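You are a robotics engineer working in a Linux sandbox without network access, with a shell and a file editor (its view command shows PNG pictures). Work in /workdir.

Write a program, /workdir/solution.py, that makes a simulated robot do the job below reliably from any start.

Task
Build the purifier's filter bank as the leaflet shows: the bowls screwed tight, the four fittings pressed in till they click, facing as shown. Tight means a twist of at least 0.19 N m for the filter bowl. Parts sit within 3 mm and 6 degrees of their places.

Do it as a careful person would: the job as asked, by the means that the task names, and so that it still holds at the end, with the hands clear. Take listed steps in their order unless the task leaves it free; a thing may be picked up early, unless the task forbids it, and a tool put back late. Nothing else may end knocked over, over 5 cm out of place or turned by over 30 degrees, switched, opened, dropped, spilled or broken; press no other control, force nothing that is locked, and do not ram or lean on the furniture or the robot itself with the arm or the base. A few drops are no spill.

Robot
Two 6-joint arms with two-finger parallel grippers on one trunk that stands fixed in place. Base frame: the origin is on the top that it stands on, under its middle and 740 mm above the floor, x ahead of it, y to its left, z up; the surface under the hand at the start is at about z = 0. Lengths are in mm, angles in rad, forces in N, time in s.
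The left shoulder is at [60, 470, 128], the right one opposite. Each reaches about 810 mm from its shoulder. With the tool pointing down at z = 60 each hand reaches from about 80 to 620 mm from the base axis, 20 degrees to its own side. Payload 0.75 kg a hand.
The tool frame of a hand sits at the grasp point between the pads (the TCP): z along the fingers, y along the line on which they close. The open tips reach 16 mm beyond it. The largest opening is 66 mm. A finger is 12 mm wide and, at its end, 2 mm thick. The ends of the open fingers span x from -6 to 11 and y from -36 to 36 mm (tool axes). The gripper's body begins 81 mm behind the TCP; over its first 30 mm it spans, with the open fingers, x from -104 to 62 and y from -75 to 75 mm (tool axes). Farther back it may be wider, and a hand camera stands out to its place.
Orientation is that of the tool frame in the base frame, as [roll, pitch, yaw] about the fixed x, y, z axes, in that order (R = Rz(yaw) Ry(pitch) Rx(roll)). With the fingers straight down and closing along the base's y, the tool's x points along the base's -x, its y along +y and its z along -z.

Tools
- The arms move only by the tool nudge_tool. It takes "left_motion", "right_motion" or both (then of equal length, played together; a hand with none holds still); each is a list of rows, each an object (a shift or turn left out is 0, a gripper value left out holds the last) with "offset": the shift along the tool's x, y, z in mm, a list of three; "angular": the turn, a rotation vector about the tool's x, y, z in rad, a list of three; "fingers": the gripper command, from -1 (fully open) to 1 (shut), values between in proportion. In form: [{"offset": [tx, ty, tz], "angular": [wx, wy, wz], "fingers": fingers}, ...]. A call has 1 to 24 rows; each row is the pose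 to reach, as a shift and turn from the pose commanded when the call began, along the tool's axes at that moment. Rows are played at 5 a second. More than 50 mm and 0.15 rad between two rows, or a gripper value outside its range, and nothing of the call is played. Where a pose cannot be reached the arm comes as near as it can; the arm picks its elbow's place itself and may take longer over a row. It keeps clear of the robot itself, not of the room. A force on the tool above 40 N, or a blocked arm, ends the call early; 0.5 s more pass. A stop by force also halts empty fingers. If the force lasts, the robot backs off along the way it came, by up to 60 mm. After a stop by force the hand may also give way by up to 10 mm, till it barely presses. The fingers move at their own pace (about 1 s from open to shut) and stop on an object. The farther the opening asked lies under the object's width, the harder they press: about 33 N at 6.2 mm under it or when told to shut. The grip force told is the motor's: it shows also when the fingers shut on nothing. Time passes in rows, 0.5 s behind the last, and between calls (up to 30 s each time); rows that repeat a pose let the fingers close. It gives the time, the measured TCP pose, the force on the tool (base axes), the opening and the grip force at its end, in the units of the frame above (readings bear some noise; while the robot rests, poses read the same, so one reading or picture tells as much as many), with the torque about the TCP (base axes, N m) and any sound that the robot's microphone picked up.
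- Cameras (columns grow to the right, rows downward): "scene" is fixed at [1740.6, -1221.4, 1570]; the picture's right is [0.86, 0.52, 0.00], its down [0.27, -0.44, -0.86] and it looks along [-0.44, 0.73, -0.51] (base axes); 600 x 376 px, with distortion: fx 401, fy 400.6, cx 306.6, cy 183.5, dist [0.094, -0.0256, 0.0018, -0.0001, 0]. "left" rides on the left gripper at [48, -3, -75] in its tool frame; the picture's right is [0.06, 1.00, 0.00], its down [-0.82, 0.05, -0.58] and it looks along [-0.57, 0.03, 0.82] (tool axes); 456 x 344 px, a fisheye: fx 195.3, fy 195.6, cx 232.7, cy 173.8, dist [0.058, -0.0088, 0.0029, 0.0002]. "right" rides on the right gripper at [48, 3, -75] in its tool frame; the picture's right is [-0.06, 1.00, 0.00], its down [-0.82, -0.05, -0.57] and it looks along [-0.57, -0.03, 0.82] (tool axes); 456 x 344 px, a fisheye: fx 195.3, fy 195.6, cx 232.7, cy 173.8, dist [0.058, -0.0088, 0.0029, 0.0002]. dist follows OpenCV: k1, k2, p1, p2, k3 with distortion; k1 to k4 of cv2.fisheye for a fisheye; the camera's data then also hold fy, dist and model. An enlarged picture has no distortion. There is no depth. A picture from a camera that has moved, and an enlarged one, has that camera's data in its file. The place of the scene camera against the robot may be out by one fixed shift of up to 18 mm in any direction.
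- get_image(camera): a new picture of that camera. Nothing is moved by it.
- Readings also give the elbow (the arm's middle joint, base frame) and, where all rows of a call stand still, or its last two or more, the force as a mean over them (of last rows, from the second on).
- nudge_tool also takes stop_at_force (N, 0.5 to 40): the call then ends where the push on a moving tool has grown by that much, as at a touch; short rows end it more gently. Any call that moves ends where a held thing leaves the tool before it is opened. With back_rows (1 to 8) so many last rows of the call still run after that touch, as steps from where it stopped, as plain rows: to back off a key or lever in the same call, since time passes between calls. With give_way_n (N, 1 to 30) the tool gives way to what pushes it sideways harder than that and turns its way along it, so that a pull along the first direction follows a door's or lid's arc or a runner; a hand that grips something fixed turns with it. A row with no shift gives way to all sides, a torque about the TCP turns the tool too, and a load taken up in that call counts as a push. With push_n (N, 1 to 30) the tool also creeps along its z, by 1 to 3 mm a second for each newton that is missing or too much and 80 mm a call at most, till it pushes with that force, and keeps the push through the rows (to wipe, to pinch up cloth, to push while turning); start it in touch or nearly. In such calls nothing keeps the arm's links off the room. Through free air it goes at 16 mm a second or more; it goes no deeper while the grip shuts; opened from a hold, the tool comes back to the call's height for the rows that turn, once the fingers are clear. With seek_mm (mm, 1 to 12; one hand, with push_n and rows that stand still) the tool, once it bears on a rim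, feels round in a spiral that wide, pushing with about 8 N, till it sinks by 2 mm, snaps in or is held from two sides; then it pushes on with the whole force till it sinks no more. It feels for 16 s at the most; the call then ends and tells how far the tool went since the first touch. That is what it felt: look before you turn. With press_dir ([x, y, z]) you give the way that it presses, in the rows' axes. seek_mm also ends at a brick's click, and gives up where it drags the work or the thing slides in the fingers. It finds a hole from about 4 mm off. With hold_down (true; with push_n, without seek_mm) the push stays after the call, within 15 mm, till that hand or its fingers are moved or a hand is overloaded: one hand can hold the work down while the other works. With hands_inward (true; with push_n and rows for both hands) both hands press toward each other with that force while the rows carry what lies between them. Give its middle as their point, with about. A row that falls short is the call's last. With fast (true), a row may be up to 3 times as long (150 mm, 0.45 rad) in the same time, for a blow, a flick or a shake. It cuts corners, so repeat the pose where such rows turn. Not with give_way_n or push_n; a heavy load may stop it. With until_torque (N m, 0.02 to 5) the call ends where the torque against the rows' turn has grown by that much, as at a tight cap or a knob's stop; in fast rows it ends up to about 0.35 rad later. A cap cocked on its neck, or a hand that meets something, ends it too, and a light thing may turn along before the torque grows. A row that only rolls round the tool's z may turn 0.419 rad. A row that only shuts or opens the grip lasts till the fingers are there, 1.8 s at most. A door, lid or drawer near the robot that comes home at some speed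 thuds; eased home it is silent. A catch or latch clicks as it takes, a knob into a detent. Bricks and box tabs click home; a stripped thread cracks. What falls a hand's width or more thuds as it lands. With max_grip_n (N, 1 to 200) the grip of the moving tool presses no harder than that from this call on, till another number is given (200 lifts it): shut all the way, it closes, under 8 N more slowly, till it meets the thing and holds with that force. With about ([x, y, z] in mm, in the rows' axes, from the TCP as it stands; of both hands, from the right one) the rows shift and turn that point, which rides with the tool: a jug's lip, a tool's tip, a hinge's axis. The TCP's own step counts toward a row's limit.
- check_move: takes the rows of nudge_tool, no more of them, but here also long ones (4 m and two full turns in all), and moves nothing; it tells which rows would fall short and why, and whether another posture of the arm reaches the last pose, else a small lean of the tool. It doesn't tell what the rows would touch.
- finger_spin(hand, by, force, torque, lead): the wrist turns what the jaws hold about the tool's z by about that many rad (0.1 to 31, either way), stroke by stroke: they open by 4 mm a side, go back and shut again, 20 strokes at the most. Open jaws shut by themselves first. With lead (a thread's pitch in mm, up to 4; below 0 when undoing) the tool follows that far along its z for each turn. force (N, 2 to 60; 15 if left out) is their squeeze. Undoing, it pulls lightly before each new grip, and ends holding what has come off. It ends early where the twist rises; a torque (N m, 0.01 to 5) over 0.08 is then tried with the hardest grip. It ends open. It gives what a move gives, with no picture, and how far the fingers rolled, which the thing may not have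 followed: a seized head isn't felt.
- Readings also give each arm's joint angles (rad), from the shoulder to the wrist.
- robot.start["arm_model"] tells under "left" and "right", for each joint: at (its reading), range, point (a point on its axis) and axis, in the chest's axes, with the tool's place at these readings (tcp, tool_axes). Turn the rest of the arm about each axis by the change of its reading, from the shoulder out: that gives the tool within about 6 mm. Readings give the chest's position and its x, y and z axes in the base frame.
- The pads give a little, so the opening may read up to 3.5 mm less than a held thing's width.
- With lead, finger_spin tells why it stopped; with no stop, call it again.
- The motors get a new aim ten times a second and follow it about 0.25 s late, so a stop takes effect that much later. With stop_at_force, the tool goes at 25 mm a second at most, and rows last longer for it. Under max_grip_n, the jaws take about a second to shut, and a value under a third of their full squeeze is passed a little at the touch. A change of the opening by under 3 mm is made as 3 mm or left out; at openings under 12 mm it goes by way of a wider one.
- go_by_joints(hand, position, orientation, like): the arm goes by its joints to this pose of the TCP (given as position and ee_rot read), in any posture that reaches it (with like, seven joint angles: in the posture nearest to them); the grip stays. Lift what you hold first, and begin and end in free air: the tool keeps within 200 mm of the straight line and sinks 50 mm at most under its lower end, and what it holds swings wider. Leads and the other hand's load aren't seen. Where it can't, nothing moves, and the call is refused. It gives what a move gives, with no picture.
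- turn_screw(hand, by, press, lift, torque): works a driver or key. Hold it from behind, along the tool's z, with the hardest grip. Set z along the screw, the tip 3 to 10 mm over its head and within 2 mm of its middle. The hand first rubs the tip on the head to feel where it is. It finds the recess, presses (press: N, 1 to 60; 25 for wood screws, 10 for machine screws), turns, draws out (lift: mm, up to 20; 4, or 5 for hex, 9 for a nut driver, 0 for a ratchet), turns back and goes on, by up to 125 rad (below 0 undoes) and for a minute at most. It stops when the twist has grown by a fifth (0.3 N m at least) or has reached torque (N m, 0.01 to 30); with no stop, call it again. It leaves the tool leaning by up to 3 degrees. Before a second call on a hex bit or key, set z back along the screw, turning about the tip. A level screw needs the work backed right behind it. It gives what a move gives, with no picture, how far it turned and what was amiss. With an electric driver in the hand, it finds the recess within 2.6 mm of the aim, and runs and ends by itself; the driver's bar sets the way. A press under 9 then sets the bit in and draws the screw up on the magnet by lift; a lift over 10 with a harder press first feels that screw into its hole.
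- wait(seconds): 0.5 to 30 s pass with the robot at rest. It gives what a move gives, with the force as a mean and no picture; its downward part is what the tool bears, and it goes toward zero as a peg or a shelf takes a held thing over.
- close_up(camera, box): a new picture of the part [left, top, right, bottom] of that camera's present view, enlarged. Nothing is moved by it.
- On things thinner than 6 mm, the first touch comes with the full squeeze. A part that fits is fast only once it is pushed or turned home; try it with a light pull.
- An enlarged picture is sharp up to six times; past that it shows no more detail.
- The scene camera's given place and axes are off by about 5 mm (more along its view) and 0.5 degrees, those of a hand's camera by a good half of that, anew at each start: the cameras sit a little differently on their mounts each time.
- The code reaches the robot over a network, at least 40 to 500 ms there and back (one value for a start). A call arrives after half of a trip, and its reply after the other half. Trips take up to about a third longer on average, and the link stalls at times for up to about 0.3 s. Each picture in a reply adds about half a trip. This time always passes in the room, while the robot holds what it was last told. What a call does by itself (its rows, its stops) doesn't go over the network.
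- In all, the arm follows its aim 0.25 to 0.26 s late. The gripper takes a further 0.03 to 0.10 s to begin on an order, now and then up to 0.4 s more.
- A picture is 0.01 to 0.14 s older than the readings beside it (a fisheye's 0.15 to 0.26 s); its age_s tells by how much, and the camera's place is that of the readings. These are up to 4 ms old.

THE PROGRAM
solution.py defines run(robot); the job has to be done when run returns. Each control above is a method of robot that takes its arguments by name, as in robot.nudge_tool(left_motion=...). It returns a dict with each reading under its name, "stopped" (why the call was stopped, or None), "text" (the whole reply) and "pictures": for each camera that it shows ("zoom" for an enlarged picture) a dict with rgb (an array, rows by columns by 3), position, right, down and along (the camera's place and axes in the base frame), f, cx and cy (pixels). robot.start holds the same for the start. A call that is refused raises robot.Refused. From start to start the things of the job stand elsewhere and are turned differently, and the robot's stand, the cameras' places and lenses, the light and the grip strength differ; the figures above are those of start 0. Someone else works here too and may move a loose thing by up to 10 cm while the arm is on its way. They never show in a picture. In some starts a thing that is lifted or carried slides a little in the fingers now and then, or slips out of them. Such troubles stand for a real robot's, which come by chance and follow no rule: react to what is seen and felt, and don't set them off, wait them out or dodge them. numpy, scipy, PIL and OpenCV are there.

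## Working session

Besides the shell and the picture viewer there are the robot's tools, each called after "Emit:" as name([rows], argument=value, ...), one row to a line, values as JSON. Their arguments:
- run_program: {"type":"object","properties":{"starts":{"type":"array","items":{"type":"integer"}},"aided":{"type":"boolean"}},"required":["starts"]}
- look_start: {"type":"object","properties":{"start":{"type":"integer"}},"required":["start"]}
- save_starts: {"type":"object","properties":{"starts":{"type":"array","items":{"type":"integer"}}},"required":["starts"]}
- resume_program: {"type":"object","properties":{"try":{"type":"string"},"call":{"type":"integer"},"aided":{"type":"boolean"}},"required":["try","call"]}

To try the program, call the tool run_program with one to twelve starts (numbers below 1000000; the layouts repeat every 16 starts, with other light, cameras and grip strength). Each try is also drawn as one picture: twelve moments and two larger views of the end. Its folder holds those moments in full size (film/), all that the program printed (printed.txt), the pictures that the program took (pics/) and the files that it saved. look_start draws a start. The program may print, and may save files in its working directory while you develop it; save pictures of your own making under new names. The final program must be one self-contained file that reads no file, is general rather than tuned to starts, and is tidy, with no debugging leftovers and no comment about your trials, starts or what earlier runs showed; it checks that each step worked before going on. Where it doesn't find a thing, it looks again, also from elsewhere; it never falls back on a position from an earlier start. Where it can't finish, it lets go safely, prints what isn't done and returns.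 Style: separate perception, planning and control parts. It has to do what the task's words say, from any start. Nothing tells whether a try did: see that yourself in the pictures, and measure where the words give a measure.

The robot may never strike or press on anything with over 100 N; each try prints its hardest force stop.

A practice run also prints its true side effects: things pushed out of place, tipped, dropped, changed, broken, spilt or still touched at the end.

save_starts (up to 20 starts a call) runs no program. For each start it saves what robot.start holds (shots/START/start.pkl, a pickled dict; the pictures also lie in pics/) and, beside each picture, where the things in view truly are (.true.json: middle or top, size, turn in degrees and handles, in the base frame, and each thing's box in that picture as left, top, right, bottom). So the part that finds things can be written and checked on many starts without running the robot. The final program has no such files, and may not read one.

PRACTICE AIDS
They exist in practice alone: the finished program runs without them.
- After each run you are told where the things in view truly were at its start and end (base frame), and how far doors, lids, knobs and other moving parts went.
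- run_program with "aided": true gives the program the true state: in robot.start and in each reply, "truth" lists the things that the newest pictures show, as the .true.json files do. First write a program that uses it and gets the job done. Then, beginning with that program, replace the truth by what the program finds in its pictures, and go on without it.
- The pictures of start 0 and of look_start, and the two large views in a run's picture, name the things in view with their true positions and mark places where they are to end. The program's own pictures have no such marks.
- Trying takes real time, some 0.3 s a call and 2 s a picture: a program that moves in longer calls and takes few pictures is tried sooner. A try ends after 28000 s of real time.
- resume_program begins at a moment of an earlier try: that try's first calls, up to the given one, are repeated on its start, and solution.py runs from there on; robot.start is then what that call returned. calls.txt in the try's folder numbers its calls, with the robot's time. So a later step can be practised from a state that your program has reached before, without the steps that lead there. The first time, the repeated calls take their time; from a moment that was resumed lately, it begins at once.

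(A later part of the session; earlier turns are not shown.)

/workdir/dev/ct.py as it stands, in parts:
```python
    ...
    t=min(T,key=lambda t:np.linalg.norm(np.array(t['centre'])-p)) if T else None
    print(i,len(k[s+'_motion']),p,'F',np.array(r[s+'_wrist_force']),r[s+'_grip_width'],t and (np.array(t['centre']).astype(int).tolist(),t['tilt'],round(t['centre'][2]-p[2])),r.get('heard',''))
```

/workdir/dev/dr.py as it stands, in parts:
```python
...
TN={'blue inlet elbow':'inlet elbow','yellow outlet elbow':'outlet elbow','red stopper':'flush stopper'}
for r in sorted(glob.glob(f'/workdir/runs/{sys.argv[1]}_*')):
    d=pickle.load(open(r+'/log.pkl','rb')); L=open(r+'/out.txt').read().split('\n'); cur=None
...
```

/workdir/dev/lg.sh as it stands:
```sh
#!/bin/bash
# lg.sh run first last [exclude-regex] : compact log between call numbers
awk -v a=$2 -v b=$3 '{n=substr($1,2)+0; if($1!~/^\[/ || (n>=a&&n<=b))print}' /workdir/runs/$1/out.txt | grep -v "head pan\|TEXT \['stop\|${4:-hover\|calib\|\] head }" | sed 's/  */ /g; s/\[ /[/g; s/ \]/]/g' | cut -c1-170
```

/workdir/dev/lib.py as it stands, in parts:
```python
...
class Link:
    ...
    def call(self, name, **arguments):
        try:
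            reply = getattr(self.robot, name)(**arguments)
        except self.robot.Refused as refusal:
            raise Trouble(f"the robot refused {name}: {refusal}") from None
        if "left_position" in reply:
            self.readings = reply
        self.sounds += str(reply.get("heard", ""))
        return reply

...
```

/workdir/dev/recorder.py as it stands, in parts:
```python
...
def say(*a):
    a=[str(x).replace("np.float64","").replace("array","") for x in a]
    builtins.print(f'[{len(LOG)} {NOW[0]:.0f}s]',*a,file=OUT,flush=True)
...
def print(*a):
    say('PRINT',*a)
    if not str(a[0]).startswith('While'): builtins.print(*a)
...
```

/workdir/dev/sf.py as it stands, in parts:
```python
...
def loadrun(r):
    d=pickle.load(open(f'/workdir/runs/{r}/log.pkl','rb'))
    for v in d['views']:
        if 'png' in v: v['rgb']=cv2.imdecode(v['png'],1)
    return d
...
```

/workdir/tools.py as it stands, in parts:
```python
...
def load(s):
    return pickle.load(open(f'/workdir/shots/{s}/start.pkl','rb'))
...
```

Emit:
run_program(starts=[112,113,114,115,117,118,119,121,123,125,126,127], aided=true)

```text
start 112: the program ran to its end; ended at 1356 s after 769 calls; force stops 1, the hardest at 43 N; side effects: fb bowl0 on the floor; picture: runs/031_start112/film.png
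truly, at the start (base frame, mm): filter head middle [419.0, -38.0, 24.0], turned 91.0 degrees; core tube middle [366.0, 185.0, 52.0], turned 92.0 degrees; rubber seal middle [446.0, 188.0, 9.0], turned 92.0 degrees; sediment cartridge middle [472.0, -255.0, 44.0], turned 90.0 degrees; end cap middle [550.0, -415.0, 11.0], turned 90.0 degrees; core tube middle [363.0, 265.0, 52.0], turned 92.0 degrees; rubber seal middle [443.0, 268.0, 9.0], turned 92.0 degrees; carbon cartridge middle [472.0, -415.0, 44.0], turned 90.0 degrees; end cap middle [550.0, -335.0, 11.0], turned 90.0 degrees; core tube middle [361.0, 345.0, 52.0], turned 92.0 degrees; rubber seal middle [441.0, 348.0, 9.0], turned 92.0 degrees; mineral cartridge middle [472.0, -335.0, 44.0], turned 90.0 degrees; end cap middle [550.0, -255.0, 11.0], turned 90.0 degrees; filter bowl middle [398.0, -527.0, 28.0], turned 58.0 degrees; filter bowl middle [385.0, -335.0, 60.0], turned 90.0 degrees; filter bowl middle [385.0, -255.0, 60.0], turned 90.0 degrees
truly, at the end (base frame, mm): filter head middle [418.0, -38.0, 24.0], turned 91.0 degrees; core tube middle [363.0, 188.0, 52.0], turned 92.0 degrees; rubber seal middle [401.0, -120.0, 30.0], turned -57.0 degrees; sediment cartridge middle [401.0, -119.0, 74.0], turned -85.0 degrees; end cap middle [401.0, -121.0, 120.0], turned 130.0 degrees; core tube middle [401.0, -120.0, 73.0], turned 93.0 degrees; rubber seal middle [440.0, 271.0, 9.0], turned 92.0 degrees; carbon cartridge middle [472.0, -415.0, 44.0], turned 90.0 degrees; end cap middle [550.0, -335.0, 11.0], turned 90.0 degrees; core tube middle [357.0, 348.0, 52.0], turned 92.0 degrees; rubber seal middle [437.0, 352.0, 9.0], turned 92.0 degrees; mineral cartridge middle [472.0, -335.0, 44.0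], turned 90.0 degrees; end cap middle [550.0, -255.0, 11.0], turned 90.0 degrees; filter bowl middle [385.0, -335.0, 60.0], turned 90.0 degrees; filter bowl middle [385.0, -255.0, 60.0], turned 90.0 degrees; inlet elbow middle [464.0, -168.0, 45.0], turned 90.0 degrees

start 113: the program ran to its end; ended at 1351 s after 766 calls; force stops 0; side effects: fb bowl2 is still touched; picture: runs/031_start113/film.png
truly, at the start (base frame, mm): filter head middle [511.0, 25.0, 24.0], turned 94.0 degrees; core tube middle [404.0, 249.0, 52.0], turned 89.0 degrees; rubber seal middle [484.0, 248.0, 9.0], turned 89.0 degrees; sediment cartridge middle [518.0, -207.0, 44.0], turned 89.0 degrees; end cap middle [594.0, -368.0, 11.0], turned 89.0 degrees; core tube middle [406.0, 329.0, 52.0], turned 89.0 degrees; rubber seal middle [486.0, 328.0, 9.0], turned 89.0 degrees; carbon cartridge middle [516.0, -367.0, 44.0], turned 89.0 degrees; end cap middle [595.0, -288.0, 11.0], turned 89.0 degrees; core tube middle [408.0, 409.0, 52.0], turned 89.0 degrees; rubber seal middle [488.0, 408.0, 9.0], turned 89.0 degrees; mineral cartridge middle [517.0, -287.0, 44.0], turned 89.0 degrees; end cap middle [596.0, -208.0, 11.0], turned 89.0 degrees; filter bowl middle [542.0, -488.0, 28.0], turned 48.0 degrees; filter bowl middle [430.0, -286.0, 60.0], turned 89.0 degrees; filter bowl middle [431.0, -206.0, 60.0], turned 89.0 degrees
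truly, at the end (base frame, mm): filter head middle [406.0, 21.0, 24.0], turned 90.0 degrees; core tube middle [388.0, 20.0, 73.0], turned -5.0 degrees; rubber seal middle [388.0, 21.0, 30.0], turned -35.0 degrees; sediment cartridge middle [519.0, -206.0, 44.0], turned 89.0 degrees; end cap middle [594.0, -368.0, 11.0], turned 89.0 degrees; core tube middle [402.0, 333.0, 52.0], turned 88.0 degrees; rubber seal middle [482.0, 330.0, 9.0], turned 88.0 degrees; carbon cartridge middle [388.0, 21.0, 74.0], turned 44.0 degrees; end cap middle [388.0, 21.0, 120.0], turned 138.0 degrees; core tube middle [405.0, 412.0, 52.0], turned 88.0 degrees; rubber seal middle [484.0, 410.0, 9.0], turned 88.0 degrees; mineral cartridge middle [527.0, -299.0, 44.0], turned 94.0 degrees; end cap middle [596.0, -208.0, 11.0], turned 89.0 degrees; filter bowl middle [542.0, -488.0, 28.0], turned 48.0 degrees; filter bowl middle [430.0, -286.0, 60.0], turned 89.0 degrees; filter bowl middle [387.0, 19.0, 192.0], turned -167.0 degrees

start 114: the program ran to its end; ended at 1351 s after 883 calls; force stops 0; side effects: fb bowl0 is still touched; picture: runs/031_start114/film.png
truly, at the start (base frame, mm): filter head middle [524.0, 23.0, 24.0], turned 89.0 degrees; core tube middle [409.0, 269.0, 52.0], turned 83.0 degrees; rubber seal middle [489.0, 259.0, 9.0], turned 83.0 degrees; sediment cartridge middle [522.0, -205.0, 44.0], turned 90.0 degrees; end cap middle [600.0, -365.0, 11.0], turned 90.0 degrees; core tube middle [419.0, 349.0, 52.0], turned 83.0 degrees; rubber seal middle [498.0, 339.0, 9.0], turned 83.0 degrees; carbon cartridge middle [522.0, -365.0, 44.0], turned 90.0 degrees; end cap middle [600.0, -285.0, 11.0], turned 90.0 degrees; core tube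 middle [429.0, 428.0, 52.0], turned 83.0 degrees; rubber seal middle [508.0, 418.0, 9.0], turned 83.0 degrees; mineral cartridge middle [522.0, -285.0, 44.0], turned 90.0 degrees; end cap middle [600.0, -205.0, 11.0], turned 90.0 degrees; filter bowl middle [435.0, -365.0, 60.0], turned 90.0 degrees; filter bowl middle [435.0, -285.0, 60.0], turned 90.0 degrees; filter bowl middle [435.0, -205.0, 60.0], turned 90.0 degrees
truly, at the end (base frame, mm): filter head middle [408.0, 23.0, 24.0], turned 90.0 degrees; core tube middle [408.0, 270.0, 52.0], turned 83.0 degrees; rubber seal middle [391.0, 106.0, 30.0], turned 68.0 degrees; sediment cartridge middle [522.0, -205.0, 44.0], turned 90.0 degrees; end cap middle [391.0, 106.0, 119.0], turned -131.0 degrees; core tube middle [390.0, 105.0, 73.0], turned 68.0 degrees; rubber seal middle [497.0, 339.0, 9.0], turned 83.0 degrees; carbon cartridge middle [530.0, -365.0, 44.0], turned 91.0 degrees; core tube middle [428.0, 428.0, 52.0], turned 83.0 degrees; rubber seal middle [507.0, 420.0, 9.0], turned 83.0 degrees; mineral cartridge middle [491.0, -246.0, 23.0], turned 38.0 degrees; filter bowl middle [387.0, 100.0, 184.0], turned -80.0 degrees; filter bowl middle [430.0, -281.0, 60.0], turned 107.0 degrees; filter bowl middle [433.0, -204.0, 60.0], turned 88.0 degrees; inlet elbow middle [454.0, -108.0, 45.0], turned 91.0 degrees; outlet elbow middle [583.0, 299.0, 25.0], turned 43.0 degrees

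start 115: the program ran to its end; ended at 1373 s after 699 calls; force stops 0; side effects: none; picture: runs/031_start115/film.png
truly, at the start (base frame, mm): filter head middle [461.0, -33.0, 24.0], turned 89.0 degrees; core tube middle [417.0, 189.0, 52.0], turned 90.0 degrees; rubber seal middle [497.0, 189.0, 9.0], turned 90.0 degrees; sediment cartridge middle [522.0, -255.0, 44.0], turned 90.0 degrees; end cap middle [600.0, -415.0, 11.0], turned 90.0 degrees; core tube middle [417.0, 269.0, 52.0], turned 90.0 degrees; carbon cartridge middle [522.0, -415.0, 44.0], turned 90.0 degrees; end cap middle [600.0, -335.0, 11.0], turned 90.0 degrees; core tube middle [416.0, 349.0, 52.0], turned 90.0 degrees; mineral cartridge middle [522.0, -335.0, 44.0], turned 90.0 degrees; end cap middle [600.0, -255.0, 11.0], turned 90.0 degrees; filter bowl middle [442.0, -431.0, 60.0], turned 49.0 degrees; filter bowl middle [435.0, -335.0, 60.0], turned 90.0 degrees; filter bowl middle [435.0, -255.0, 60.0], turned 90.0 degrees; inlet elbow middle [581.0, 347.0, 25.0], turned 90.0 degrees; outlet elbow middle [582.0, 242.0, 25.0], turned 90.0 degrees
truly, at the end (base frame, mm): filter head middle [419.0, -34.0, 24.0], turned 91.0 degrees; core tube middle [416.0, 188.0, 52.0], turned 90.0 degrees; rubber seal middle [496.0, 189.0, 9.0], turned 90.0 degrees; sediment cartridge middle [522.0, -255.0, 44.0], turned 90.0 degrees; end cap middle [600.0, -415.0, 11.0], turned 90.0 degrees; core tube middle [415.0, 268.0, 52.0], turned 90.0 degrees; rubber seal middle [495.0, 269.0, 9.0], turned 90.0 degrees; carbon cartridge middle [522.0, -415.0, 44.0], turned 90.0 degrees; end cap middle [600.0, -335.0, 11.0], turned 90.0 degrees; core tube middle [416.0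, 296.0, 53.0], turned 100.0 degrees; rubber seal middle [492.0, 350.0, 9.0], turned 90.0 degrees; mineral cartridge middle [522.0, -335.0, 44.0], turned 90.0 degrees; end cap middle [600.0, -255.0, 11.0], turned 90.0 degrees; filter bowl middle [442.0, -431.0, 60.0], turned 49.0 degrees; filter bowl middle [435.0, -335.0, 60.0], turned 90.0 degrees; filter bowl middle [435.0, -255.0, 60.0], turned 90.0 degrees

start 117: the program ran to its end; ended at 1352 s after 633 calls; force stops 2, the hardest at 42 N; side effects: none; picture: runs/031_start117/film.png
truly, at the start (base frame, mm): filter head middle [461.0, -27.0, 24.0], turned 101.0 degrees; core tube middle [435.0, 218.0, 52.0], turned 86.0 degrees; rubber seal middle [515.0, 212.0, 9.0], turned 86.0 degrees; sediment cartridge middle [522.0, -255.0, 44.0], turned 90.0 degrees; end cap middle [600.0, -415.0, 11.0], turned 90.0 degrees; core tube middle [441.0, 298.0, 52.0], turned 86.0 degrees; rubber seal middle [521.0, 292.0, 9.0], turned 86.0 degrees; carbon cartridge middle [522.0, -415.0, 44.0], turned 90.0 degrees; end cap middle [600.0, -335.0, 11.0], turned 90.0 degrees; core tube middle [447.0, 378.0, 52.0], turned 86.0 degrees; rubber seal middle [527.0, 372.0, 9.0], turned 86.0 degrees; mineral cartridge middle [522.0, -335.0, 44.0], turned 90.0 degrees; end cap middle [600.0, -255.0, 11.0], turned 90.0 degrees; filter bowl middle [452.0, -431.0, 60.0], turned -104.0 degrees; filter bowl middle [435.0, -335.0, 60.0], turned 90.0 degrees; filter bowl middle [435.0, -255.0, 60.0], turned 90.0 degrees
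truly, at the end (base frame, mm): filter head middle [423.0, -33.0, 24.0], turned 91.0 degrees; core tube middle [460.0, 211.0, 52.0], turned 81.0 degrees; rubber seal middle [406.0, -115.0, 32.0], turned 119.0 degrees; sediment cartridge middle [522.0, -255.0, 44.0], turned 90.0 degrees; core tube middle [405.0, -115.0, 73.0], turned 89.0 degrees; rubber seal middle [542.0, 283.0, 9.0], turned 85.0 degrees; carbon cartridge middle [522.0, -415.0, 44.0], turned 90.0 degrees; core tube middle [472.0, 370.0, 52.0], turned 84.0 degrees; rubber seal middle [551.0, 364.0, 9.0], turned 86.0 degrees; mineral cartridge middle [522.0, -335.0, 44.0], turned 90.0 degrees; end cap middle [600.0, -255.0, 11.0], turned 90.0 degrees; filter bowl middle [452.0, -431.0, 60.0], turned -104.0 degrees; filter bowl middle [435.0, -335.0, 60.0], turned 90.0 degrees; filter bowl middle [435.0, -255.0, 60.0], turned 90.0 degrees; inlet elbow middle [636.0, 355.0, 25.0], turned 88.0 degrees; outlet elbow middle [634.0, 247.0, 25.0], turned 33.0 degrees

start 118: the program ran to its end; ended at 908 s after 618 calls; force stops 2, the hardest at 42 N; side effects: none; picture: runs/031_start118/film.png
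truly, at the start (base frame, mm): filter head middle [485.0, 16.0, 24.0], turned 84.0 degrees; core tube middle [424.0, 267.0, 52.0], turned 83.0 degrees; rubber seal middle [503.0, 257.0, 9.0], turned 83.0 degrees; sediment cartridge middle [505.0, -220.0, 44.0], turned 91.0 degrees; end cap middle [585.0, -379.0, 11.0], turned 91.0 degrees; core tube middle [433.0, 346.0, 52.0], turned 83.0 degrees; rubber seal middle [513.0, 337.0, 9.0], turned 83.0 degrees; carbon cartridge middle [507.0, -380.0, 44.0], turned 91.0 degrees; end cap middle [584.0, -299.0, 11.0], turned 91.0 degrees; core tube middle [443.0, 426.0, 52.0], turned 83.0 degrees; rubber seal middle [523.0, 416.0, 9.0], turned 83.0 degrees; mineral cartridge middle [506.0, -300.0, 44.0], turned 91.0 degrees; end cap middle [582.0, -219.0, 11.0], turned 91.0 degrees; filter bowl middle [421.0, -382.0, 60.0], turned 91.0 degrees; filter bowl middle [419.0, -302.0, 60.0], turned 91.0 degrees; filter bowl middle [418.0, -222.0, 60.0], turned 91.0 degrees
truly, at the end (base frame, mm): filter head middle [404.0, 19.0, 24.0], turned 90.0 degrees; core tube middle [424.0, 264.0, 52.0], turned 83.0 degrees; rubber seal middle [385.0, -63.0, 30.0], turned 101.0 degrees; sediment cartridge middle [386.0, -62.0, 73.0], turned 113.0 degrees; end cap middle [585.0, -379.0, 11.0], turned 91.0 degrees; core tube middle [434.0, 344.0, 52.0], turned 83.0 degrees; rubber seal middle [513.0, 333.0, 9.0], turned 83.0 degrees; carbon cartridge middle [507.0, -380.0, 44.0], turned 91.0 degrees; end cap middle [584.0, -299.0, 11.0], turned 91.0 degrees; core tube middle [386.0, -63.0, 73.0], turned 71.0 degrees; rubber seal middle [524.0, 412.0, 9.0], turned 83.0 degrees; mineral cartridge middle [506.0, -300.0, 44.0], turned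 91.0 degrees; end cap middle [385.0, -63.0, 120.0], turned 85.0 degrees; filter bowl middle [386.0, -63.0, 89.0], turned 81.0 degrees; filter bowl middle [419.0, -302.0, 60.0], turned 91.0 degrees; filter bowl middle [418.0, -222.0, 60.0], turned 91.0 degrees

start 119: the program ran to its end; ended at 1355 s after 645 calls; force stops 0; side effects: none; picture: runs/031_start119/film.png
truly, at the start (base frame, mm): filter head middle [501.0, 13.0, 24.0], turned 95.0 degrees; core tube middle [440.0, 251.0, 52.0], turned 92.0 degrees; rubber seal middle [520.0, 254.0, 9.0], turned 92.0 degrees; sediment cartridge middle [522.0, -205.0, 44.0], turned 90.0 degrees; end cap middle [600.0, -365.0, 11.0], turned 90.0 degrees; core tube middle [437.0, 331.0, 52.0], turned 92.0 degrees; rubber seal middle [516.0, 334.0, 9.0], turned 92.0 degrees; carbon cartridge middle [522.0, -365.0, 44.0], turned 90.0 degrees; end cap middle [600.0, -285.0, 11.0], turned 90.0 degrees; core tube middle [433.0, 410.0, 52.0], turned 92.0 degrees; rubber seal middle [513.0, 414.0, 9.0], turned 92.0 degrees; mineral cartridge middle [522.0, -285.0, 44.0], turned 90.0 degrees; end cap middle [600.0, -205.0, 11.0], turned 90.0 degrees; filter bowl middle [378.0, -523.0, 28.0], turned -110.0 degrees; filter bowl middle [435.0, -285.0, 60.0], turned 90.0 degrees; filter bowl middle [435.0, -205.0, 60.0], turned 90.0 degrees
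truly, at the end (base frame, mm): filter head middle [407.0, 11.0, 24.0], turned 90.0 degrees; core tube middle [437.0, 249.0, 52.0], turned 93.0 degrees; rubber seal middle [517.0, 253.0, 9.0], turned 93.0 degrees; sediment cartridge middle [521.0, -205.0, 44.0], turned 90.0 degrees; end cap middle [599.0, -365.0, 11.0], turned 90.0 degrees; core tube middle [433.0, 329.0, 52.0], turned 93.0 degrees; rubber seal middle [388.0, 12.0, 30.0], turned -162.0 degrees; carbon cartridge middle [390.0, 11.0, 74.0], turned 73.0 degrees; end cap middle [599.0, -285.0, 11.0], turned 90.0 degrees; core tube middle [389.0, 11.0, 73.0], turned 138.0 degrees; rubber seal middle [509.0, 413.0, 9.0], turned 93.0 degrees; mineral cartridge middle [521.0, -285.0, 44.0], turned 90.0 degrees; end cap middle [389.0, 11.0, 120.0], turned 137.0 degrees; filter bowl middle [378.0, -523.0, 28.0], turned -110.0 degrees; filter bowl middle [434.0, -285.0, 60.0], turned 90.0 degrees; filter bowl middle [434.0, -205.0, 60.0], turned 90.0 degrees

start 121: the program ran to its end; ended at 1007 s after 686 calls; force stops 0; side effects: none; picture: runs/031_start121/film.png
truly, at the start (base frame, mm): filter head middle [534.0, 19.0, 24.0], turned 94.0 degrees; core tube middle [454.0, 252.0, 52.0], turned 93.0 degrees; rubber seal middle [534.0, 256.0, 9.0], turned 93.0 degrees; sediment cartridge middle [522.0, -205.0, 44.0], turned 90.0 degrees; end cap middle [600.0, -365.0, 11.0], turned 90.0 degrees; core tube middle [450.0, 332.0, 52.0], turned 93.0 degrees; rubber seal middle [530.0, 336.0, 9.0], turned 93.0 degrees; carbon cartridge middle [522.0, -365.0, 44.0], turned 90.0 degrees; end cap middle [600.0, -285.0, 11.0], turned 90.0 degrees; core tube middle [447.0, 412.0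, 52.0], turned 93.0 degrees; rubber seal middle [526.0, 415.0, 9.0], turned 93.0 degrees; mineral cartridge middle [522.0, -285.0, 44.0], turned 90.0 degrees; end cap middle [600.0, -205.0, 11.0], turned 90.0 degrees; filter bowl middle [482.0, -506.0, 28.0], turned -176.0 degrees; filter bowl middle [435.0, -285.0, 60.0], turned 90.0 degrees; filter bowl middle [435.0, -205.0, 60.0], turned 90.0 degrees
truly, at the end (base frame, mm): filter head middle [413.0, 19.0, 24.0], turned 90.0 degrees; core tube middle [454.0, 252.0, 52.0], turned 93.0 degrees; rubber seal middle [394.0, 20.0, 30.0], turned 93.0 degrees; sediment cartridge middle [522.0, -205.0, 44.0], turned 90.0 degrees; end cap middle [600.0, -365.0, 11.0], turned 90.0 degrees; core tube middle [395.0, 19.0, 73.0], turned -155.0 degrees; rubber seal middle [528.0, 337.0, 9.0], turned 98.0 degrees; carbon cartridge middle [396.0, 19.0, 74.0], turned 96.0 degrees; end cap middle [395.0, 19.0, 120.0], turned 70.0 degrees; core tube middle [446.0, 412.0, 52.0], turned 93.0 degrees; rubber seal middle [526.0, 415.0, 9.0], turned 93.0 degrees; end cap middle [600.0, -205.0, 11.0], turned 90.0 degrees; filter bowl middle [482.0, -506.0, 28.0], turned -176.0 degrees; filter bowl middle [435.0, -285.0, 60.0], turned 90.0 degrees; filter bowl middle [395.0, 19.0, 89.0], turned 124.0 degrees; inlet elbow middle [611.0, 416.0, 25.0], turned 93.0 degrees

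start 123: the program ran to its end; ended at 890 s after 541 calls; force stops 0; side effects: none; picture: runs/031_start123/film.png
truly, at the start (base frame, mm): filter head middle [454.0, 20.0, 24.0], turned 88.0 degrees; core tube middle [364.0, 262.0, 52.0], turned 85.0 degrees; rubber seal middle [443.0, 255.0, 9.0], turned 85.0 degrees; sediment cartridge middle [472.0, -205.0, 44.0], turned 90.0 degrees; end cap middle [550.0, -365.0, 11.0], turned 90.0 degrees; core tube middle [370.0, 341.0, 52.0], turned 85.0 degrees; rubber seal middle [450.0, 335.0, 9.0], turned 85.0 degrees; carbon cartridge middle [472.0, -365.0, 44.0], turned 90.0 degrees; end cap middle [550.0, -285.0, 11.0], turned 90.0 degrees; core tube middle [376.0, 421.0, 52.0], turned 85.0 degrees; rubber seal middle [456.0, 415.0, 9.0], turned 85.0 degrees; mineral cartridge middle [472.0, -285.0, 44.0], turned 90.0 degrees; end cap middle [550.0, -205.0, 11.0], turned 90.0 degrees; filter bowl middle [425.0, -488.0, 28.0], turned -179.0 degrees; filter bowl middle [385.0, -285.0, 60.0], turned 90.0 degrees; filter bowl middle [385.0, -205.0, 60.0], turned 90.0 degrees
truly, at the end (base frame, mm): filter head middle [406.0, 20.0, 24.0], turned 90.0 degrees; core tube middle [363.0, 264.0, 52.0], turned 85.0 degrees; rubber seal middle [443.0, 257.0, 9.0], turned 85.0 degrees; sediment cartridge middle [477.0, -203.0, 44.0], turned 80.0 degrees; end cap middle [550.0, -365.0, 11.0], turned 90.0 degrees; core tube middle [389.0, 102.0, 73.0], turned 141.0 degrees; rubber seal middle [388.0, 103.0, 30.0], turned 54.0 degrees; carbon cartridge middle [472.0, -365.0, 44.0], turned 90.0 degrees; end cap middle [389.0, 102.0, 120.0], turned 30.0 degrees; core tube middle [378.0, 424.0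, 52.0], turned 85.0 degrees; rubber seal middle [457.0, 416.0, 9.0], turned 85.0 degrees; mineral cartridge middle [389.0, 103.0, 74.0], turned 125.0 degrees; end cap middle [550.0, -205.0, 11.0], turned 90.0 degrees; filter bowl middle [388.0, 102.0, 89.0], turned 68.0 degrees; filter bowl middle [385.0, -285.0, 60.0], turned 90.0 degrees; filter bowl middle [384.0, -204.0, 60.0], turned 92.0 degrees

start 125: the program ran to its end; ended at 856 s after 572 calls; force stops 0; side effects: none; picture: runs/031_start125/film.png
truly, at the start (base frame, mm): filter head middle [513.0, 20.0, 24.0], turned 80.0 degrees; core tube middle [439.0, 260.0, 52.0], turned 85.0 degrees; rubber seal middle [519.0, 253.0, 9.0], turned 85.0 degrees; sediment cartridge middle [522.0, -205.0, 44.0], turned 90.0 degrees; end cap middle [600.0, -365.0, 11.0], turned 90.0 degrees; core tube middle [446.0, 340.0, 52.0], turned 85.0 degrees; rubber seal middle [526.0, 333.0, 9.0], turned 85.0 degrees; carbon cartridge middle [522.0, -365.0, 44.0], turned 90.0 degrees; end cap middle [600.0, -285.0, 11.0], turned 90.0 degrees; core tube middle [454.0, 420.0, 52.0], turned 85.0 degrees; rubber seal middle [533.0, 412.0, 9.0], turned 85.0 degrees; mineral cartridge middle [522.0, -285.0, 44.0], turned 90.0 degrees; end cap middle [600.0, -205.0, 11.0], turned 90.0 degrees; filter bowl middle [458.0, -458.0, 28.0], turned 179.0 degrees; filter bowl middle [435.0, -285.0, 60.0], turned 90.0 degrees; filter bowl middle [435.0, -205.0, 60.0], turned 90.0 degrees
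truly, at the end (base frame, mm): filter head middle [421.0, 29.0, 24.0], turned 90.0 degrees; rubber seal middle [519.0, 254.0, 9.0], turned 85.0 degrees; sediment cartridge middle [403.0, -52.0, 74.0], turned 152.0 degrees; end cap middle [600.0, -365.0, 11.0], turned 90.0 degrees; core tube middle [446.0, 341.0, 52.0], turned 85.0 degrees; rubber seal middle [516.0, 338.0, 9.0], turned 92.0 degrees; carbon cartridge middle [522.0, -365.0, 44.0], turned 90.0 degrees; end cap middle [600.0, -285.0, 11.0], turned 90.0 degrees; core tube middle [453.0, 420.0, 52.0], turned 85.0 degrees; mineral cartridge middle [541.0, -305.0, 44.0], turned 94.0 degrees; end cap middle [403.0, -53.0, 120.0], turned 62.0 degrees; filter bowl middle [458.0, -458.0, 28.0], turned 179.0 degrees; filter bowl middle [434.0, -287.0, 60.0], turned 87.0 degrees; filter bowl middle [487.0, -245.0, 31.0], turned 21.0 degrees; outlet elbow middle [608.0, 299.0, 25.0], turned 85.0 degrees; pressure gauge middle [466.0, -12.0, 57.0], turned 90.0 degrees

start 126: the program ran to its end; ended at 743 s after 517 calls; force stops 0; side effects: none; picture: runs/031_start126/film.png
truly, at the start (base frame, mm): filter head middle [404.0, -28.0, 24.0], turned 92.0 degrees; core tube middle [359.0, 208.0, 52.0], turned 89.0 degrees; rubber seal middle [439.0, 206.0, 9.0], turned 89.0 degrees; sediment cartridge middle [472.0, -255.0, 44.0], turned 90.0 degrees; end cap middle [550.0, -415.0, 11.0], turned 90.0 degrees; core tube middle [360.0, 288.0, 52.0], turned 89.0 degrees; rubber seal middle [440.0, 286.0, 9.0], turned 89.0 degrees; carbon cartridge middle [472.0, -415.0, 44.0], turned 90.0 degrees; end cap middle [550.0, -335.0, 11.0], turned 90.0 degrees; core tube middle [361.0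, 368.0, 52.0], turned 89.0 degrees; rubber seal middle [441.0, 366.0, 9.0], turned 89.0 degrees; mineral cartridge middle [472.0, -335.0, 44.0], turned 90.0 degrees; end cap middle [550.0, -255.0, 11.0], turned 90.0 degrees; filter bowl middle [425.0, -516.0, 28.0], turned -29.0 degrees; filter bowl middle [385.0, -335.0, 60.0], turned 90.0 degrees; filter bowl middle [385.0, -255.0, 60.0], turned 90.0 degrees
truly, at the end (base frame, mm): filter head middle [412.0, -14.0, 24.0], turned 89.0 degrees; core tube middle [361.0, 208.0, 52.0], turned 89.0 degrees; rubber seal middle [441.0, 206.0, 9.0], turned 88.0 degrees; sediment cartridge middle [473.0, -253.0, 44.0], turned 91.0 degrees; end cap middle [550.0, -415.0, 11.0], turned 90.0 degrees; core tube middle [395.0, 68.0, 73.0], turned 90.0 degrees; rubber seal middle [395.0, 69.0, 30.0], turned 60.0 degrees; carbon cartridge middle [472.0, -415.0, 44.0], turned 90.0 degrees; end cap middle [550.0, -335.0, 11.0], turned 90.0 degrees; core tube middle [365.0, 368.0, 52.0], turned 89.0 degrees; rubber seal middle [445.0, 366.0, 9.0], turned 88.0 degrees; mineral cartridge middle [395.0, 70.0, 74.0], turned -90.0 degrees; end cap middle [395.0, 69.0, 120.0], turned 47.0 degrees; filter bowl middle [425.0, -516.0, 28.0], turned -29.0 degrees; filter bowl middle [384.0, -336.0, 60.0], turned 93.0 degrees; filter bowl middle [395.0, 68.0, 89.0], turned -23.0 degrees

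start 127: the program ran to its end; ended at 896 s after 566 calls; force stops 0; side effects: none; picture: runs/031_start127/film.png
truly, at the start (base frame, mm): filter head middle [443.0, 27.0, 24.0], turned 93.0 degrees; core tube middle [440.0, 261.0, 52.0], turned 93.0 degrees; rubber seal middle [520.0, 265.0, 9.0], turned 93.0 degrees; sediment cartridge middle [511.0, -227.0, 44.0], turned 92.0 degrees; end cap middle [593.0, -384.0, 11.0], turned 92.0 degrees; core tube middle [435.0, 341.0, 52.0], turned 93.0 degrees; rubber seal middle [515.0, 345.0, 9.0], turned 93.0 degrees; carbon cartridge middle [515.0, -387.0, 44.0], turned 92.0 degrees; end cap middle [591.0, -304.0, 11.0], turned 92.0 degrees; core tube middle [430.0, 420.0, 52.0], turned 93.0 degrees; rubber seal middle [510.0, 425.0, 9.0], turned 93.0 degrees; mineral cartridge middle [513.0, -307.0, 44.0], turned 92.0 degrees; end cap middle [589.0, -224.0, 11.0], turned 92.0 degrees; filter bowl middle [447.0, -482.0, 28.0], turned -135.0 degrees; filter bowl middle [426.0, -309.0, 60.0], turned 92.0 degrees; filter bowl middle [424.0, -229.0, 60.0], turned 92.0 degrees
truly, at the end (base frame, mm): filter head middle [403.0, 26.0, 24.0], turned 91.0 degrees; core tube middle [438.0, 257.0, 52.0], turned 93.0 degrees; rubber seal middle [385.0, -58.0, 30.0], turned 156.0 degrees; sediment cartridge middle [386.0, -56.0, 74.0], turned 109.0 degrees; end cap middle [593.0, -384.0, 11.0], turned 92.0 degrees; core tube middle [434.0, 337.0, 52.0], turned 93.0 degrees; rubber seal middle [514.0, 341.0, 9.0], turned 93.0 degrees; carbon cartridge middle [515.0, -387.0, 44.0], turned 92.0 degrees; end cap middle [591.0, -304.0, 11.0], turned 92.0 degrees; core tube middle [386.0, -57.0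, 73.0], turned 6.0 degrees; rubber seal middle [510.0, 421.0, 9.0], turned 93.0 degrees; mineral cartridge middle [513.0, -311.0, 44.0], turned 93.0 degrees; end cap middle [386.0, -57.0, 120.0], turned 71.0 degrees; filter bowl middle [447.0, -482.0, 28.0], turned -135.0 degrees; filter bowl middle [424.0, -315.0, 60.0], turned 101.0 degrees; filter bowl middle [385.0, -57.0, 89.0], turned 139.0 degrees
```

```bash
cd /workdir/dev; python3 dr.py 031 | awk '{f=$0} /FAILED|\{.+\}/ && !/ ok .*moves [12] \{\}/ {print substr(f,1,230); next} {ok[$3" "$4]++} END{for(k in ok) printf "%s:%d ",k,ok[k]}' | sed "s/'//g; s/np.float64//g"; echo; grep -h "RESULT FAILED\|Traceback" ../runs/031_*/out.txt | cut -c1-120; tail -qn1 ../runs/031_*/out.txt | awk '{printf "%s/%s ",$2,$7}'
```

```text
13 c173 red stopper ok true None found [[0.33,[516,252,11],0.0]] 1 moves 1 {there is no way to get it to its s: 1}
14 c80 blue inlet el ok true None found [[0.32,[546,381,10],0.0]] 1 moves 5 {the left hand has met something.: 2}
14 c397 mineral cartr FAILED true ([476, -254, 46], 41) found [[0.21,[498,-284,20],0.0]] 2 moves 14 {there is no way to get it to its s: 1, it was hard to see.: 14}
15 c192 pressure gaug ok true None found [[0.5,[570,285,9],0.0]] 2 moves 4 {stopped in row 6 (left hand): the : 1}
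17 c81 pressure gaug ok true None found [[0.61,[539,293,10],0.0]] 1 moves 7 {it was hard to see.: 3, the left hand has met something.: 1}
17 c220 red stopper ok true None found [[0.33,[594,180,11],0.0]] 2 moves 13 {there is no way to get it to its s: 1, the left hand has met something.: 9, it is not between the fingers.: 1, it is not where it should be.: 1
18 c78 blue inlet el ok true None found [[0.16,[574,402,10],0.0]] 1 moves 5 {the left hand has met something.: 2}
18 c350 rubber seal ok true ([497, 229, 9], 0) found [[0.76,[497,229,4],1.0]] 2 moves 2 {it is not where it should be.: 1}
19 c194 yellow outlet FAILED true None found [[0.21,[604,304,10],0.0]] 3 moves 1 {there is no way to get it to its s: 1, it is not where it should be.: 1}
21 c80 pressure gaug ok true None found [[0.44,[602,368,10],0.0]] 2 moves 12 {it was hard to see.: 8, it is not where it should be.: 1}
21 c265 yellow outlet ok true None found [[0.24,[641,338,20],0.0]] 1 moves 5 {it was hard to see.: 1, the left hand has met something.: 1}
23 c172 red stopper ok true None found [[0.33,[489,220,11],0.0]] 2 moves 2 {stopped in row 3 (left hand): the : 1}
25 c464 filter bowl FAILED true ([475, -232, 32], 91) found [[0.23,[475,-152,29],0.0]] 1 moves 15 {the right hand has met something.: 4, it was hard to see.: 10, it is not between the fingers.: 1}
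26 c333 mineral cartr ok true ([449, -284, 44], 0) found [[0.74,[448,-287,4],1.0]] 1 moves 2 {there is no way to get it to its s: 1, the filter head is not where it wa: 1}
27 c81 blue inlet el ok true None found [[0.25,[548,427,10],0.0]] 1 moves 4 {the left hand has met something.: 1}
red stopper:2 mineral cartr:1 yellow outlet:3 end cap:9 blue inlet:4 carbon cartri:3 core tube:11 pressure gaug:4 sediment cart:4 rubber seal:9 filter bowl:5 
[545 858s] RESULT FAILED mineral cartridge fitting the mineral cartridge does not work out
[324 825s] RESULT FAILED yellow outlet elbow the yellow outlet elbow is not found
[572 856s] RESULT FAILED filter bowl fitting the filter bowl does not work out
1356s]/240 1351s]/258 1351s]/246 1372s]/322 1352s]/378 907s]/171 1354s]/273 1007s]/197 889s]/157 856s]/141 742s]/130 895s]/181 
```

```bash
cd /workdir/dev && bash lg.sh 031_start114 397 440 | cut -c1-135 | head -32; echo; bash lg.sh 031_start125 464 520 | cut -c1-135 | grep -v "fit filter bowl [0-9]* 1" | head -36
```

```text
[397 640s] DROPPED mineral cartridge [-13. 4.2 54.8]
[397 640s] PRINT While fitting the mineral cartridge: test drop.
[401 647s] found mineral cartridge 1 [((0.21), ([498., -284., 20.]), (0.0))]
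[403 649s] fit mineral cartridge 131 0 48 0.4 [-2.3 4. -4.7 1.9 2.6 -4.3] match 0.19
[403 649s] fit mineral cartridge 131 1 42 0.43 [-3.6 0.5 -9.1 6.1 5.5 -3.] match 0.23
[405 653s] fit mineral cartridge 132 0 68 0.34 [-5.5 3.2 0.5 -0.1 -0. 0.] match 0.21
[405 653s] loose mineral cartridge 132 None
[407 655s] fit mineral cartridge 133 0 101 0.32 [-2.7 -0.9 -0.7 -0. 0. 0.] match 0.22
[407 655s] loose mineral cartridge 133 None
[409 659s] fit mineral cartridge 134 0 90 0.37 [-0. -0.9 -0. 0.1 0.1 0.] match 0.07
[409 659s] loose mineral cartridge 134 None
[409 659s] found mineral cartridge 1 [((0.33), ([498., -283., 20.]), (0.0))]
[411 662s] fit mineral cartridge 135 0 52 0.38 [-0.7 -1. -5.7 8.7 4.5 -1.9] match 0.17
[411 662s] fit mineral cartridge 135 1 41 0.49 [-3.6 -0.3 -11.7 7.3 6.8 -3.5] match 0.19
[413 666s] fit mineral cartridge 136 0 51 0.59 [1.1 1.3 -5.6 1.7 1.1 0.2] match 0.25
[413 666s] fit mineral cartridge 136 1 78 0.67 [-6.1 4.1 8.2 -5. -3.9 -3.9] match 0.26
[415 668s] fit mineral cartridge 137 0 89 0.44 [-1.9 3.6 -0.5 0.7 -0.2 -3.4] match 0.12
[415 668s] loose mineral cartridge 137 None
[417 671s] fit mineral cartridge 138 0 102 0.29 [1. -2.9 1.7 -2. -0.2 0.5] match 0.12
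[417 671s] loose mineral cartridge 138 None
[419 674s] fit mineral cartridge 139 0 120 0.56 [1. 0.2 0.9 -1.7 -0.1 2.8] match 0.31
[419 674s] loose mineral cartridge 139 [1. 0.2 0.9 -1.7 -0.1 2.8]
[419 674s] PRINT While fitting the mineral cartridge: there is no way to get the mineral cartridge to its seat.
[419 674s] MOVE 16.9 right [470. -205. 19.] -> (-17.0, 82.0) hd/lean [146, 46] w 38
[421 679s] fit mineral cartridge 140 0 158 0.26 [-3.6 5.5 0.1 -3. -0.6 -1.8] match 0.18
[421 679s] loose mineral cartridge 140 None
[422 679s] fit mineral cartridge 141 0 158 0.28 [-2.5 9. -1.8 -3.9 -0.7 -1.7] match 0.21
[422 679s] loose mineral cartridge 141 None
[424 682s] fit mineral cartridge 142 0 80 0.46 [7.1 1.2 0.1 -0.1 -0.6 -7.6] match 0.09
[424 682s] loose mineral cartridge 142 None
[426 685s] fit mineral cartridge 143 0 92 0.27 [5.3 -2.1 0.4 0.5 -0.4 -4.7] match 0.16
[426 685s] loose mineral cartridge 143 None

[464 675s] DROPPED filter bowl [-4.1 9.3 24.2]
[464 675s] PRINT While fitting the filter bowl: test drop.
[468 680s] found filter bowl 1 [((0.23), ([475., -152., 29.]), (0.0))]
[470 684s] fit filter bowl 148 0 125 0.54 [-0.5 -0.5 1.4 -0.9 0.2 -0.2] match 0.3
[472 688s] fit filter bowl 149 0 113 0.35 [-0. -10.8 -4.4 3.8 0. 0.3] match 0.18
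[472 688s] loose filter bowl 149 [-0. -10.8 -4.4 3.8 0. 0.3]
[472 688s] MOVE 2.5 right [502. -277. 25.] -> (-17.0, -82.0) hd/lean [-48, -14] w 53
[474 691s] fit filter bowl 150 0 148 0.49 [4.5 2.4 -2.1 2.4 0.2 -0.2] match 0.28
[474 691s] loose filter bowl 150 [4.5 2.4 -2.1 2.4 0.2 -0.2]
[476 693s] fit filter bowl 151 0 103 0.44 [10.6 -4. -3.5 3.1 0.4 -0.8] match 0.28
[476 693s] loose filter bowl 151 [10.6 -4. -3.5 3.1 0.4 -0.8]
[480 698s] PRINT While fitting the filter bowl: the right hand has met something.
[481 700s] MOVE 2.9 right [517. -278. 20.] -> (-17.0, -82.0) hd/lean [2, -9] w 53
[484 707s] fit filter bowl 152 0 155 0.23 [-13.5 -5.6 1.3 -0.7 0.4 -6.8] match 0.07
[484 707s] loose filter bowl 152 None
[485 707s] fit filter bowl 153 0 151 0.23 [-11. -8.2 -2.5 3.4 -0.2 -5.] match 0.09
[485 707s] loose filter bowl 153 None
[487 712s] fit filter bowl 154 0 141 0.45 [-2.2 0.7 -2.2 1.1 -0.2 1.] match 0.19
[487 712s] loose filter bowl 154 [-2.2 0.7 -2.2 1.1 -0.2 1.]
[487 712s] PRINT While fitting the filter bowl: the filter bowl was hard to see.
[487 712s] MOVE 3.7 right [515. -278. 18.] -> (-17.0, -82.0) hd/lean [-50, -34] w 53
[489 715s] fit filter bowl 155 0 145 0.23 [2.6 8.3 0.9 -1.2 -1.3 8.] match 0.09
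[489 715s] loose filter bowl 155 None
[490 715s] fit filter bowl 156 0 147 0.19 [0.7 9.2 2.3 -1.9 -0.6 5.] match 0.11
[490 715s] loose filter bowl 156 None
[492 719s] fit filter bowl 157 0 128 0.53 [-4.1 -0.5 -0.6 0.9 -0. 0.3] match 0.18
[492 719s] loose filter bowl 157 [-4.1 -0.5 -0.6 0.9 -0. 0.3]
[492 719s] PRINT While fitting the filter bowl: the filter bowl was hard to see.
[492 719s] MOVE 4.7 right [511. -278. 17.] -> (-17.0, -82.0) hd/lean [100, 2] w 53
[494 722s] fit filter bowl 158 0 115 0.37 [-9.4 -5.7 -2.6 2.1 0.6 -7.] match 0.19
[494 722s] loose filter bowl 158 [-9.4 -5.7 -2.6 2.1 0.6 -7.]
[496 724s] fit filter bowl 159 0 83 0.35 [-0.9 -6.6 -1.3 1.1 0.2 -3.5] match 0.14
[496 724s] loose filter bowl 159 [-0.9 -6.6 -1.3 1.1 0.2 -3.5]
[498 727s] PRINT While fitting the filter bowl: the right hand has met something.
[499 729s] MOVE 4.7 right [500. -290. 13.] -> (-17.0, -82.0) hd/lean [-57, -30] w 53
[501 732s] fit filter bowl 160 0 138 0.18 [-0.1 4.6 -2.8 2.6 -0.6 0.8] match 0.01
```

```bash
cd /workdir/dev && cat > t66.py <<'EOF'
from sf import *
import glob,re
for r in sorted(glob.glob(f'/workdir/runs/{sys.argv[1]}_*')):
    L=open(r+'/out.txt').read().split('\n'); d=None
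    for l in L:
        if ' MOVE ' in l: mv=l; n=0
        if 'loose' in l or ' load ' in l or 'gripped' in l: stage=l.split('] ')[1].split()[0]; n+=1
        if 'has met something' in l:
            d=d or pickle.load(open(r+'/log.pkl','rb')); c=int(l[1:].split()[0]); side='left' if 'left' in l else 'right'; e=d['log'][c-1][2]
            print(r[-3:],c,l.split('the ')[1][:12],re.sub(r' +',' ',mv.split('MOVE')[1]),stage,n,'tcp',np.round(e[side+'_position']),'F',np.round(e[side+'_wrist_force']))
EOF
python3 t66.py 031 | cut -c1-170
```

```text
113 743 filter bowl:  4.6 right [ 454. -190. 33.] -> (-17.0, 0.0) hd/lean [131, -38] w 53 loose 2 tcp [ 508. -268.   41.] F [ 7. -2. 14.]
114 113 blue inlet e  13.4 left [282. 408. 9.] -> (46.1, -123.0) hd/lean [91, -35] w 31 loose 2 tcp [284. 371.  12.] F [-2. -5. 12.]
114 122 blue inlet e  15.1 left [282. 409. 8.] -> (46.1, -123.0) hd/lean [91, 45] w 31 loose 2 tcp [281. 374.  14.] F [-2. -9. 18.]
117 126 pressure gau  11.9 left [259. 296. 8.] -> (46.1, -41.0) hd/lean [132, -39] w 38 loose 2 tcp [292. 256.  24.] F [ 2.  2. 19.]
117 235 red stopper:  27.4 left [594. 181. 13.] -> None hd/lean [25, 42] w 18 loose 2 tcp [613. 184.  29.] F [-8.  4. 12.]
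117 248 red stopper:  28.5 left [593. 181. 13.] -> None hd/lean [26, -43] w 18 loose 2 tcp [617. 186.  25.] F [-0. -1. 14.]
117 258 red stopper:  20.5 left [605. 180. 15.] -> None hd/lean [-20, 23] w 18 loose 2 tcp [627. 187.  37.] F [-1. -0. 22.]
117 271 red stopper:  24.9 left [602. 182. 12.] -> None hd/lean [4, -20] w 18 loose 2 tcp [620. 186.  28.] F [11. -6. 12.]
117 280 red stopper:  23.5 left [605. 180. 14.] -> None hd/lean [-40, 28] w 18 loose 2 tcp [622. 192.  39.] F [-8.  5. 13.]
117 289 red stopper:  28.0 left [601. 182. 12.] -> None hd/lean [2, 20] w 18 loose 2 tcp [629. 181.  34.] F [ 5. -6. 18.]
117 300 red stopper:  24.9 left [608. 177. 13.] -> None hd/lean [-43, -26] w 18 loose 2 tcp [633. 186.  38.] F [-2.  2. 12.]
117 311 red stopper:  25.9 left [615. 176. 14.] -> None hd/lean [-39, -28] w 18 loose 2 tcp [635. 184.  37.] F [-6.  3. 13.]
117 321 red stopper:  27.2 left [617. 175. 15.] -> None hd/lean [-8, 40] w 18 loose 2 tcp [645. 181.  30.] F [-1. -1. 18.]
117 495 rubber seal:  3.2 left [542. 205. 4.] -> (-17.0, -82.0) hd/lean [-60, 40] w 7.8 loose 2 tcp [557. 217.  39.] F [-5.  5. 16.]
118 115 blue inlet e  13.6 left [265. 379. 7.] -> (46.1, -41.0) hd/lean [-148, -25] w 31 loose 2 tcp [293. 403.  17.] F [ 3.  1. 16.]
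118 125 blue inlet e  15.2 left [265. 379. 7.] -> (46.1, 41.0) hd/lean [-148, 45] w 31 loose 2 tcp [292. 403.  20.] F [ 8.  3. 14.]
121 309 yellow outle  13.5 left [344. 370. 8.] -> (46.1, 123.0) hd/lean [-85, 47] w 31 loose 2 tcp [334. 403.  17.] F [-0. 11. 13.]
125 480 filter bowl:  2.5 right [ 502. -277. 25.] -> (-17.0, -82.0) hd/lean [-48, -14] w 53 loose 2 tcp [ 513. -204.   73.] F [ 4.  4. 12.]
125 498 filter bowl:  4.7 right [ 511. -278. 17.] -> (-17.0, -82.0) hd/lean [100, 2] w 53 loose 2 tcp [ 510. -223.   74.] F [ 1. -2. 16.]
125 525 filter bowl:  8.6 right [ 515. -274. 19.] -> (-17.0, -82.0) hd/lean [-12, 36] w 53 loose 2 tcp [ 503. -206.   88.] F [-1.  3. 13.]
125 532 filter bowl:  9.9 right [ 523. -280. 19.] -> (-17.0, -82.0) hd/lean [103, 3] w 53 loose 2 tcp [ 518. -228.   74.] F [ 8. -0. 18.]
127 114 blue inlet e  13.3 left [266. 289. 8.] -> (46.1, -123.0) hd/lean [153, -35] w 31 loose 2 tcp [299. 280.  21.] F [13. -6. 17.]
```

```bash
cd /workdir; ls; wc -l src/*; cat build.py
```

```text
__pycache__
build.py
dev
mos.py
pics
runs
shots
solution.py
src
src_ctx10
src_ctx11
src_ctx12
src_ctx7
src_ctx8
src_ctx9
start0
tools.py
view
    20 src/00_head.py
   149 src/10_geometry.py
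   155 src/20_shapes.py
    98 src/22_hand.py
   315 src/24_things.py
   219 src/30_vision.py
   219 src/35_search.py
    76 src/40_calibration.py
   214 src/45_tracking.py
   230 src/50_control.py
   403 src/60_planning.py
   228 src/70_scout.py
   419 src/80_skills.py
   148 src/90_job.py
  2893 total
"""build.py [dev]: joins src/*.py into solution.py; with 'dev' the #dev lines stay and the recorder is appended."""
import sys,glob
parts=[open(f).read().strip('\n') for f in sorted(glob.glob('/workdir/src/*.py'))]
text='\n\n\n'.join(parts)+'\n'
open('/workdir/dev/lib.py','w').write(text+'\n\ndef note(*a): pass\n')
if len(sys.argv)>1:
    text+='\n\n'+open('/workdir/dev/recorder.py').read()
    for extra in sys.argv[2:]: text+='\n\n'+open(extra).read()
    text+='\n\nrun=recorded(run)\n'
else: text=''.join(l for l in text.splitlines(True) if '#dev' not in l)
open('/workdir/solution.py','w').write(text)
compile(text,'solution.py','exec')
```

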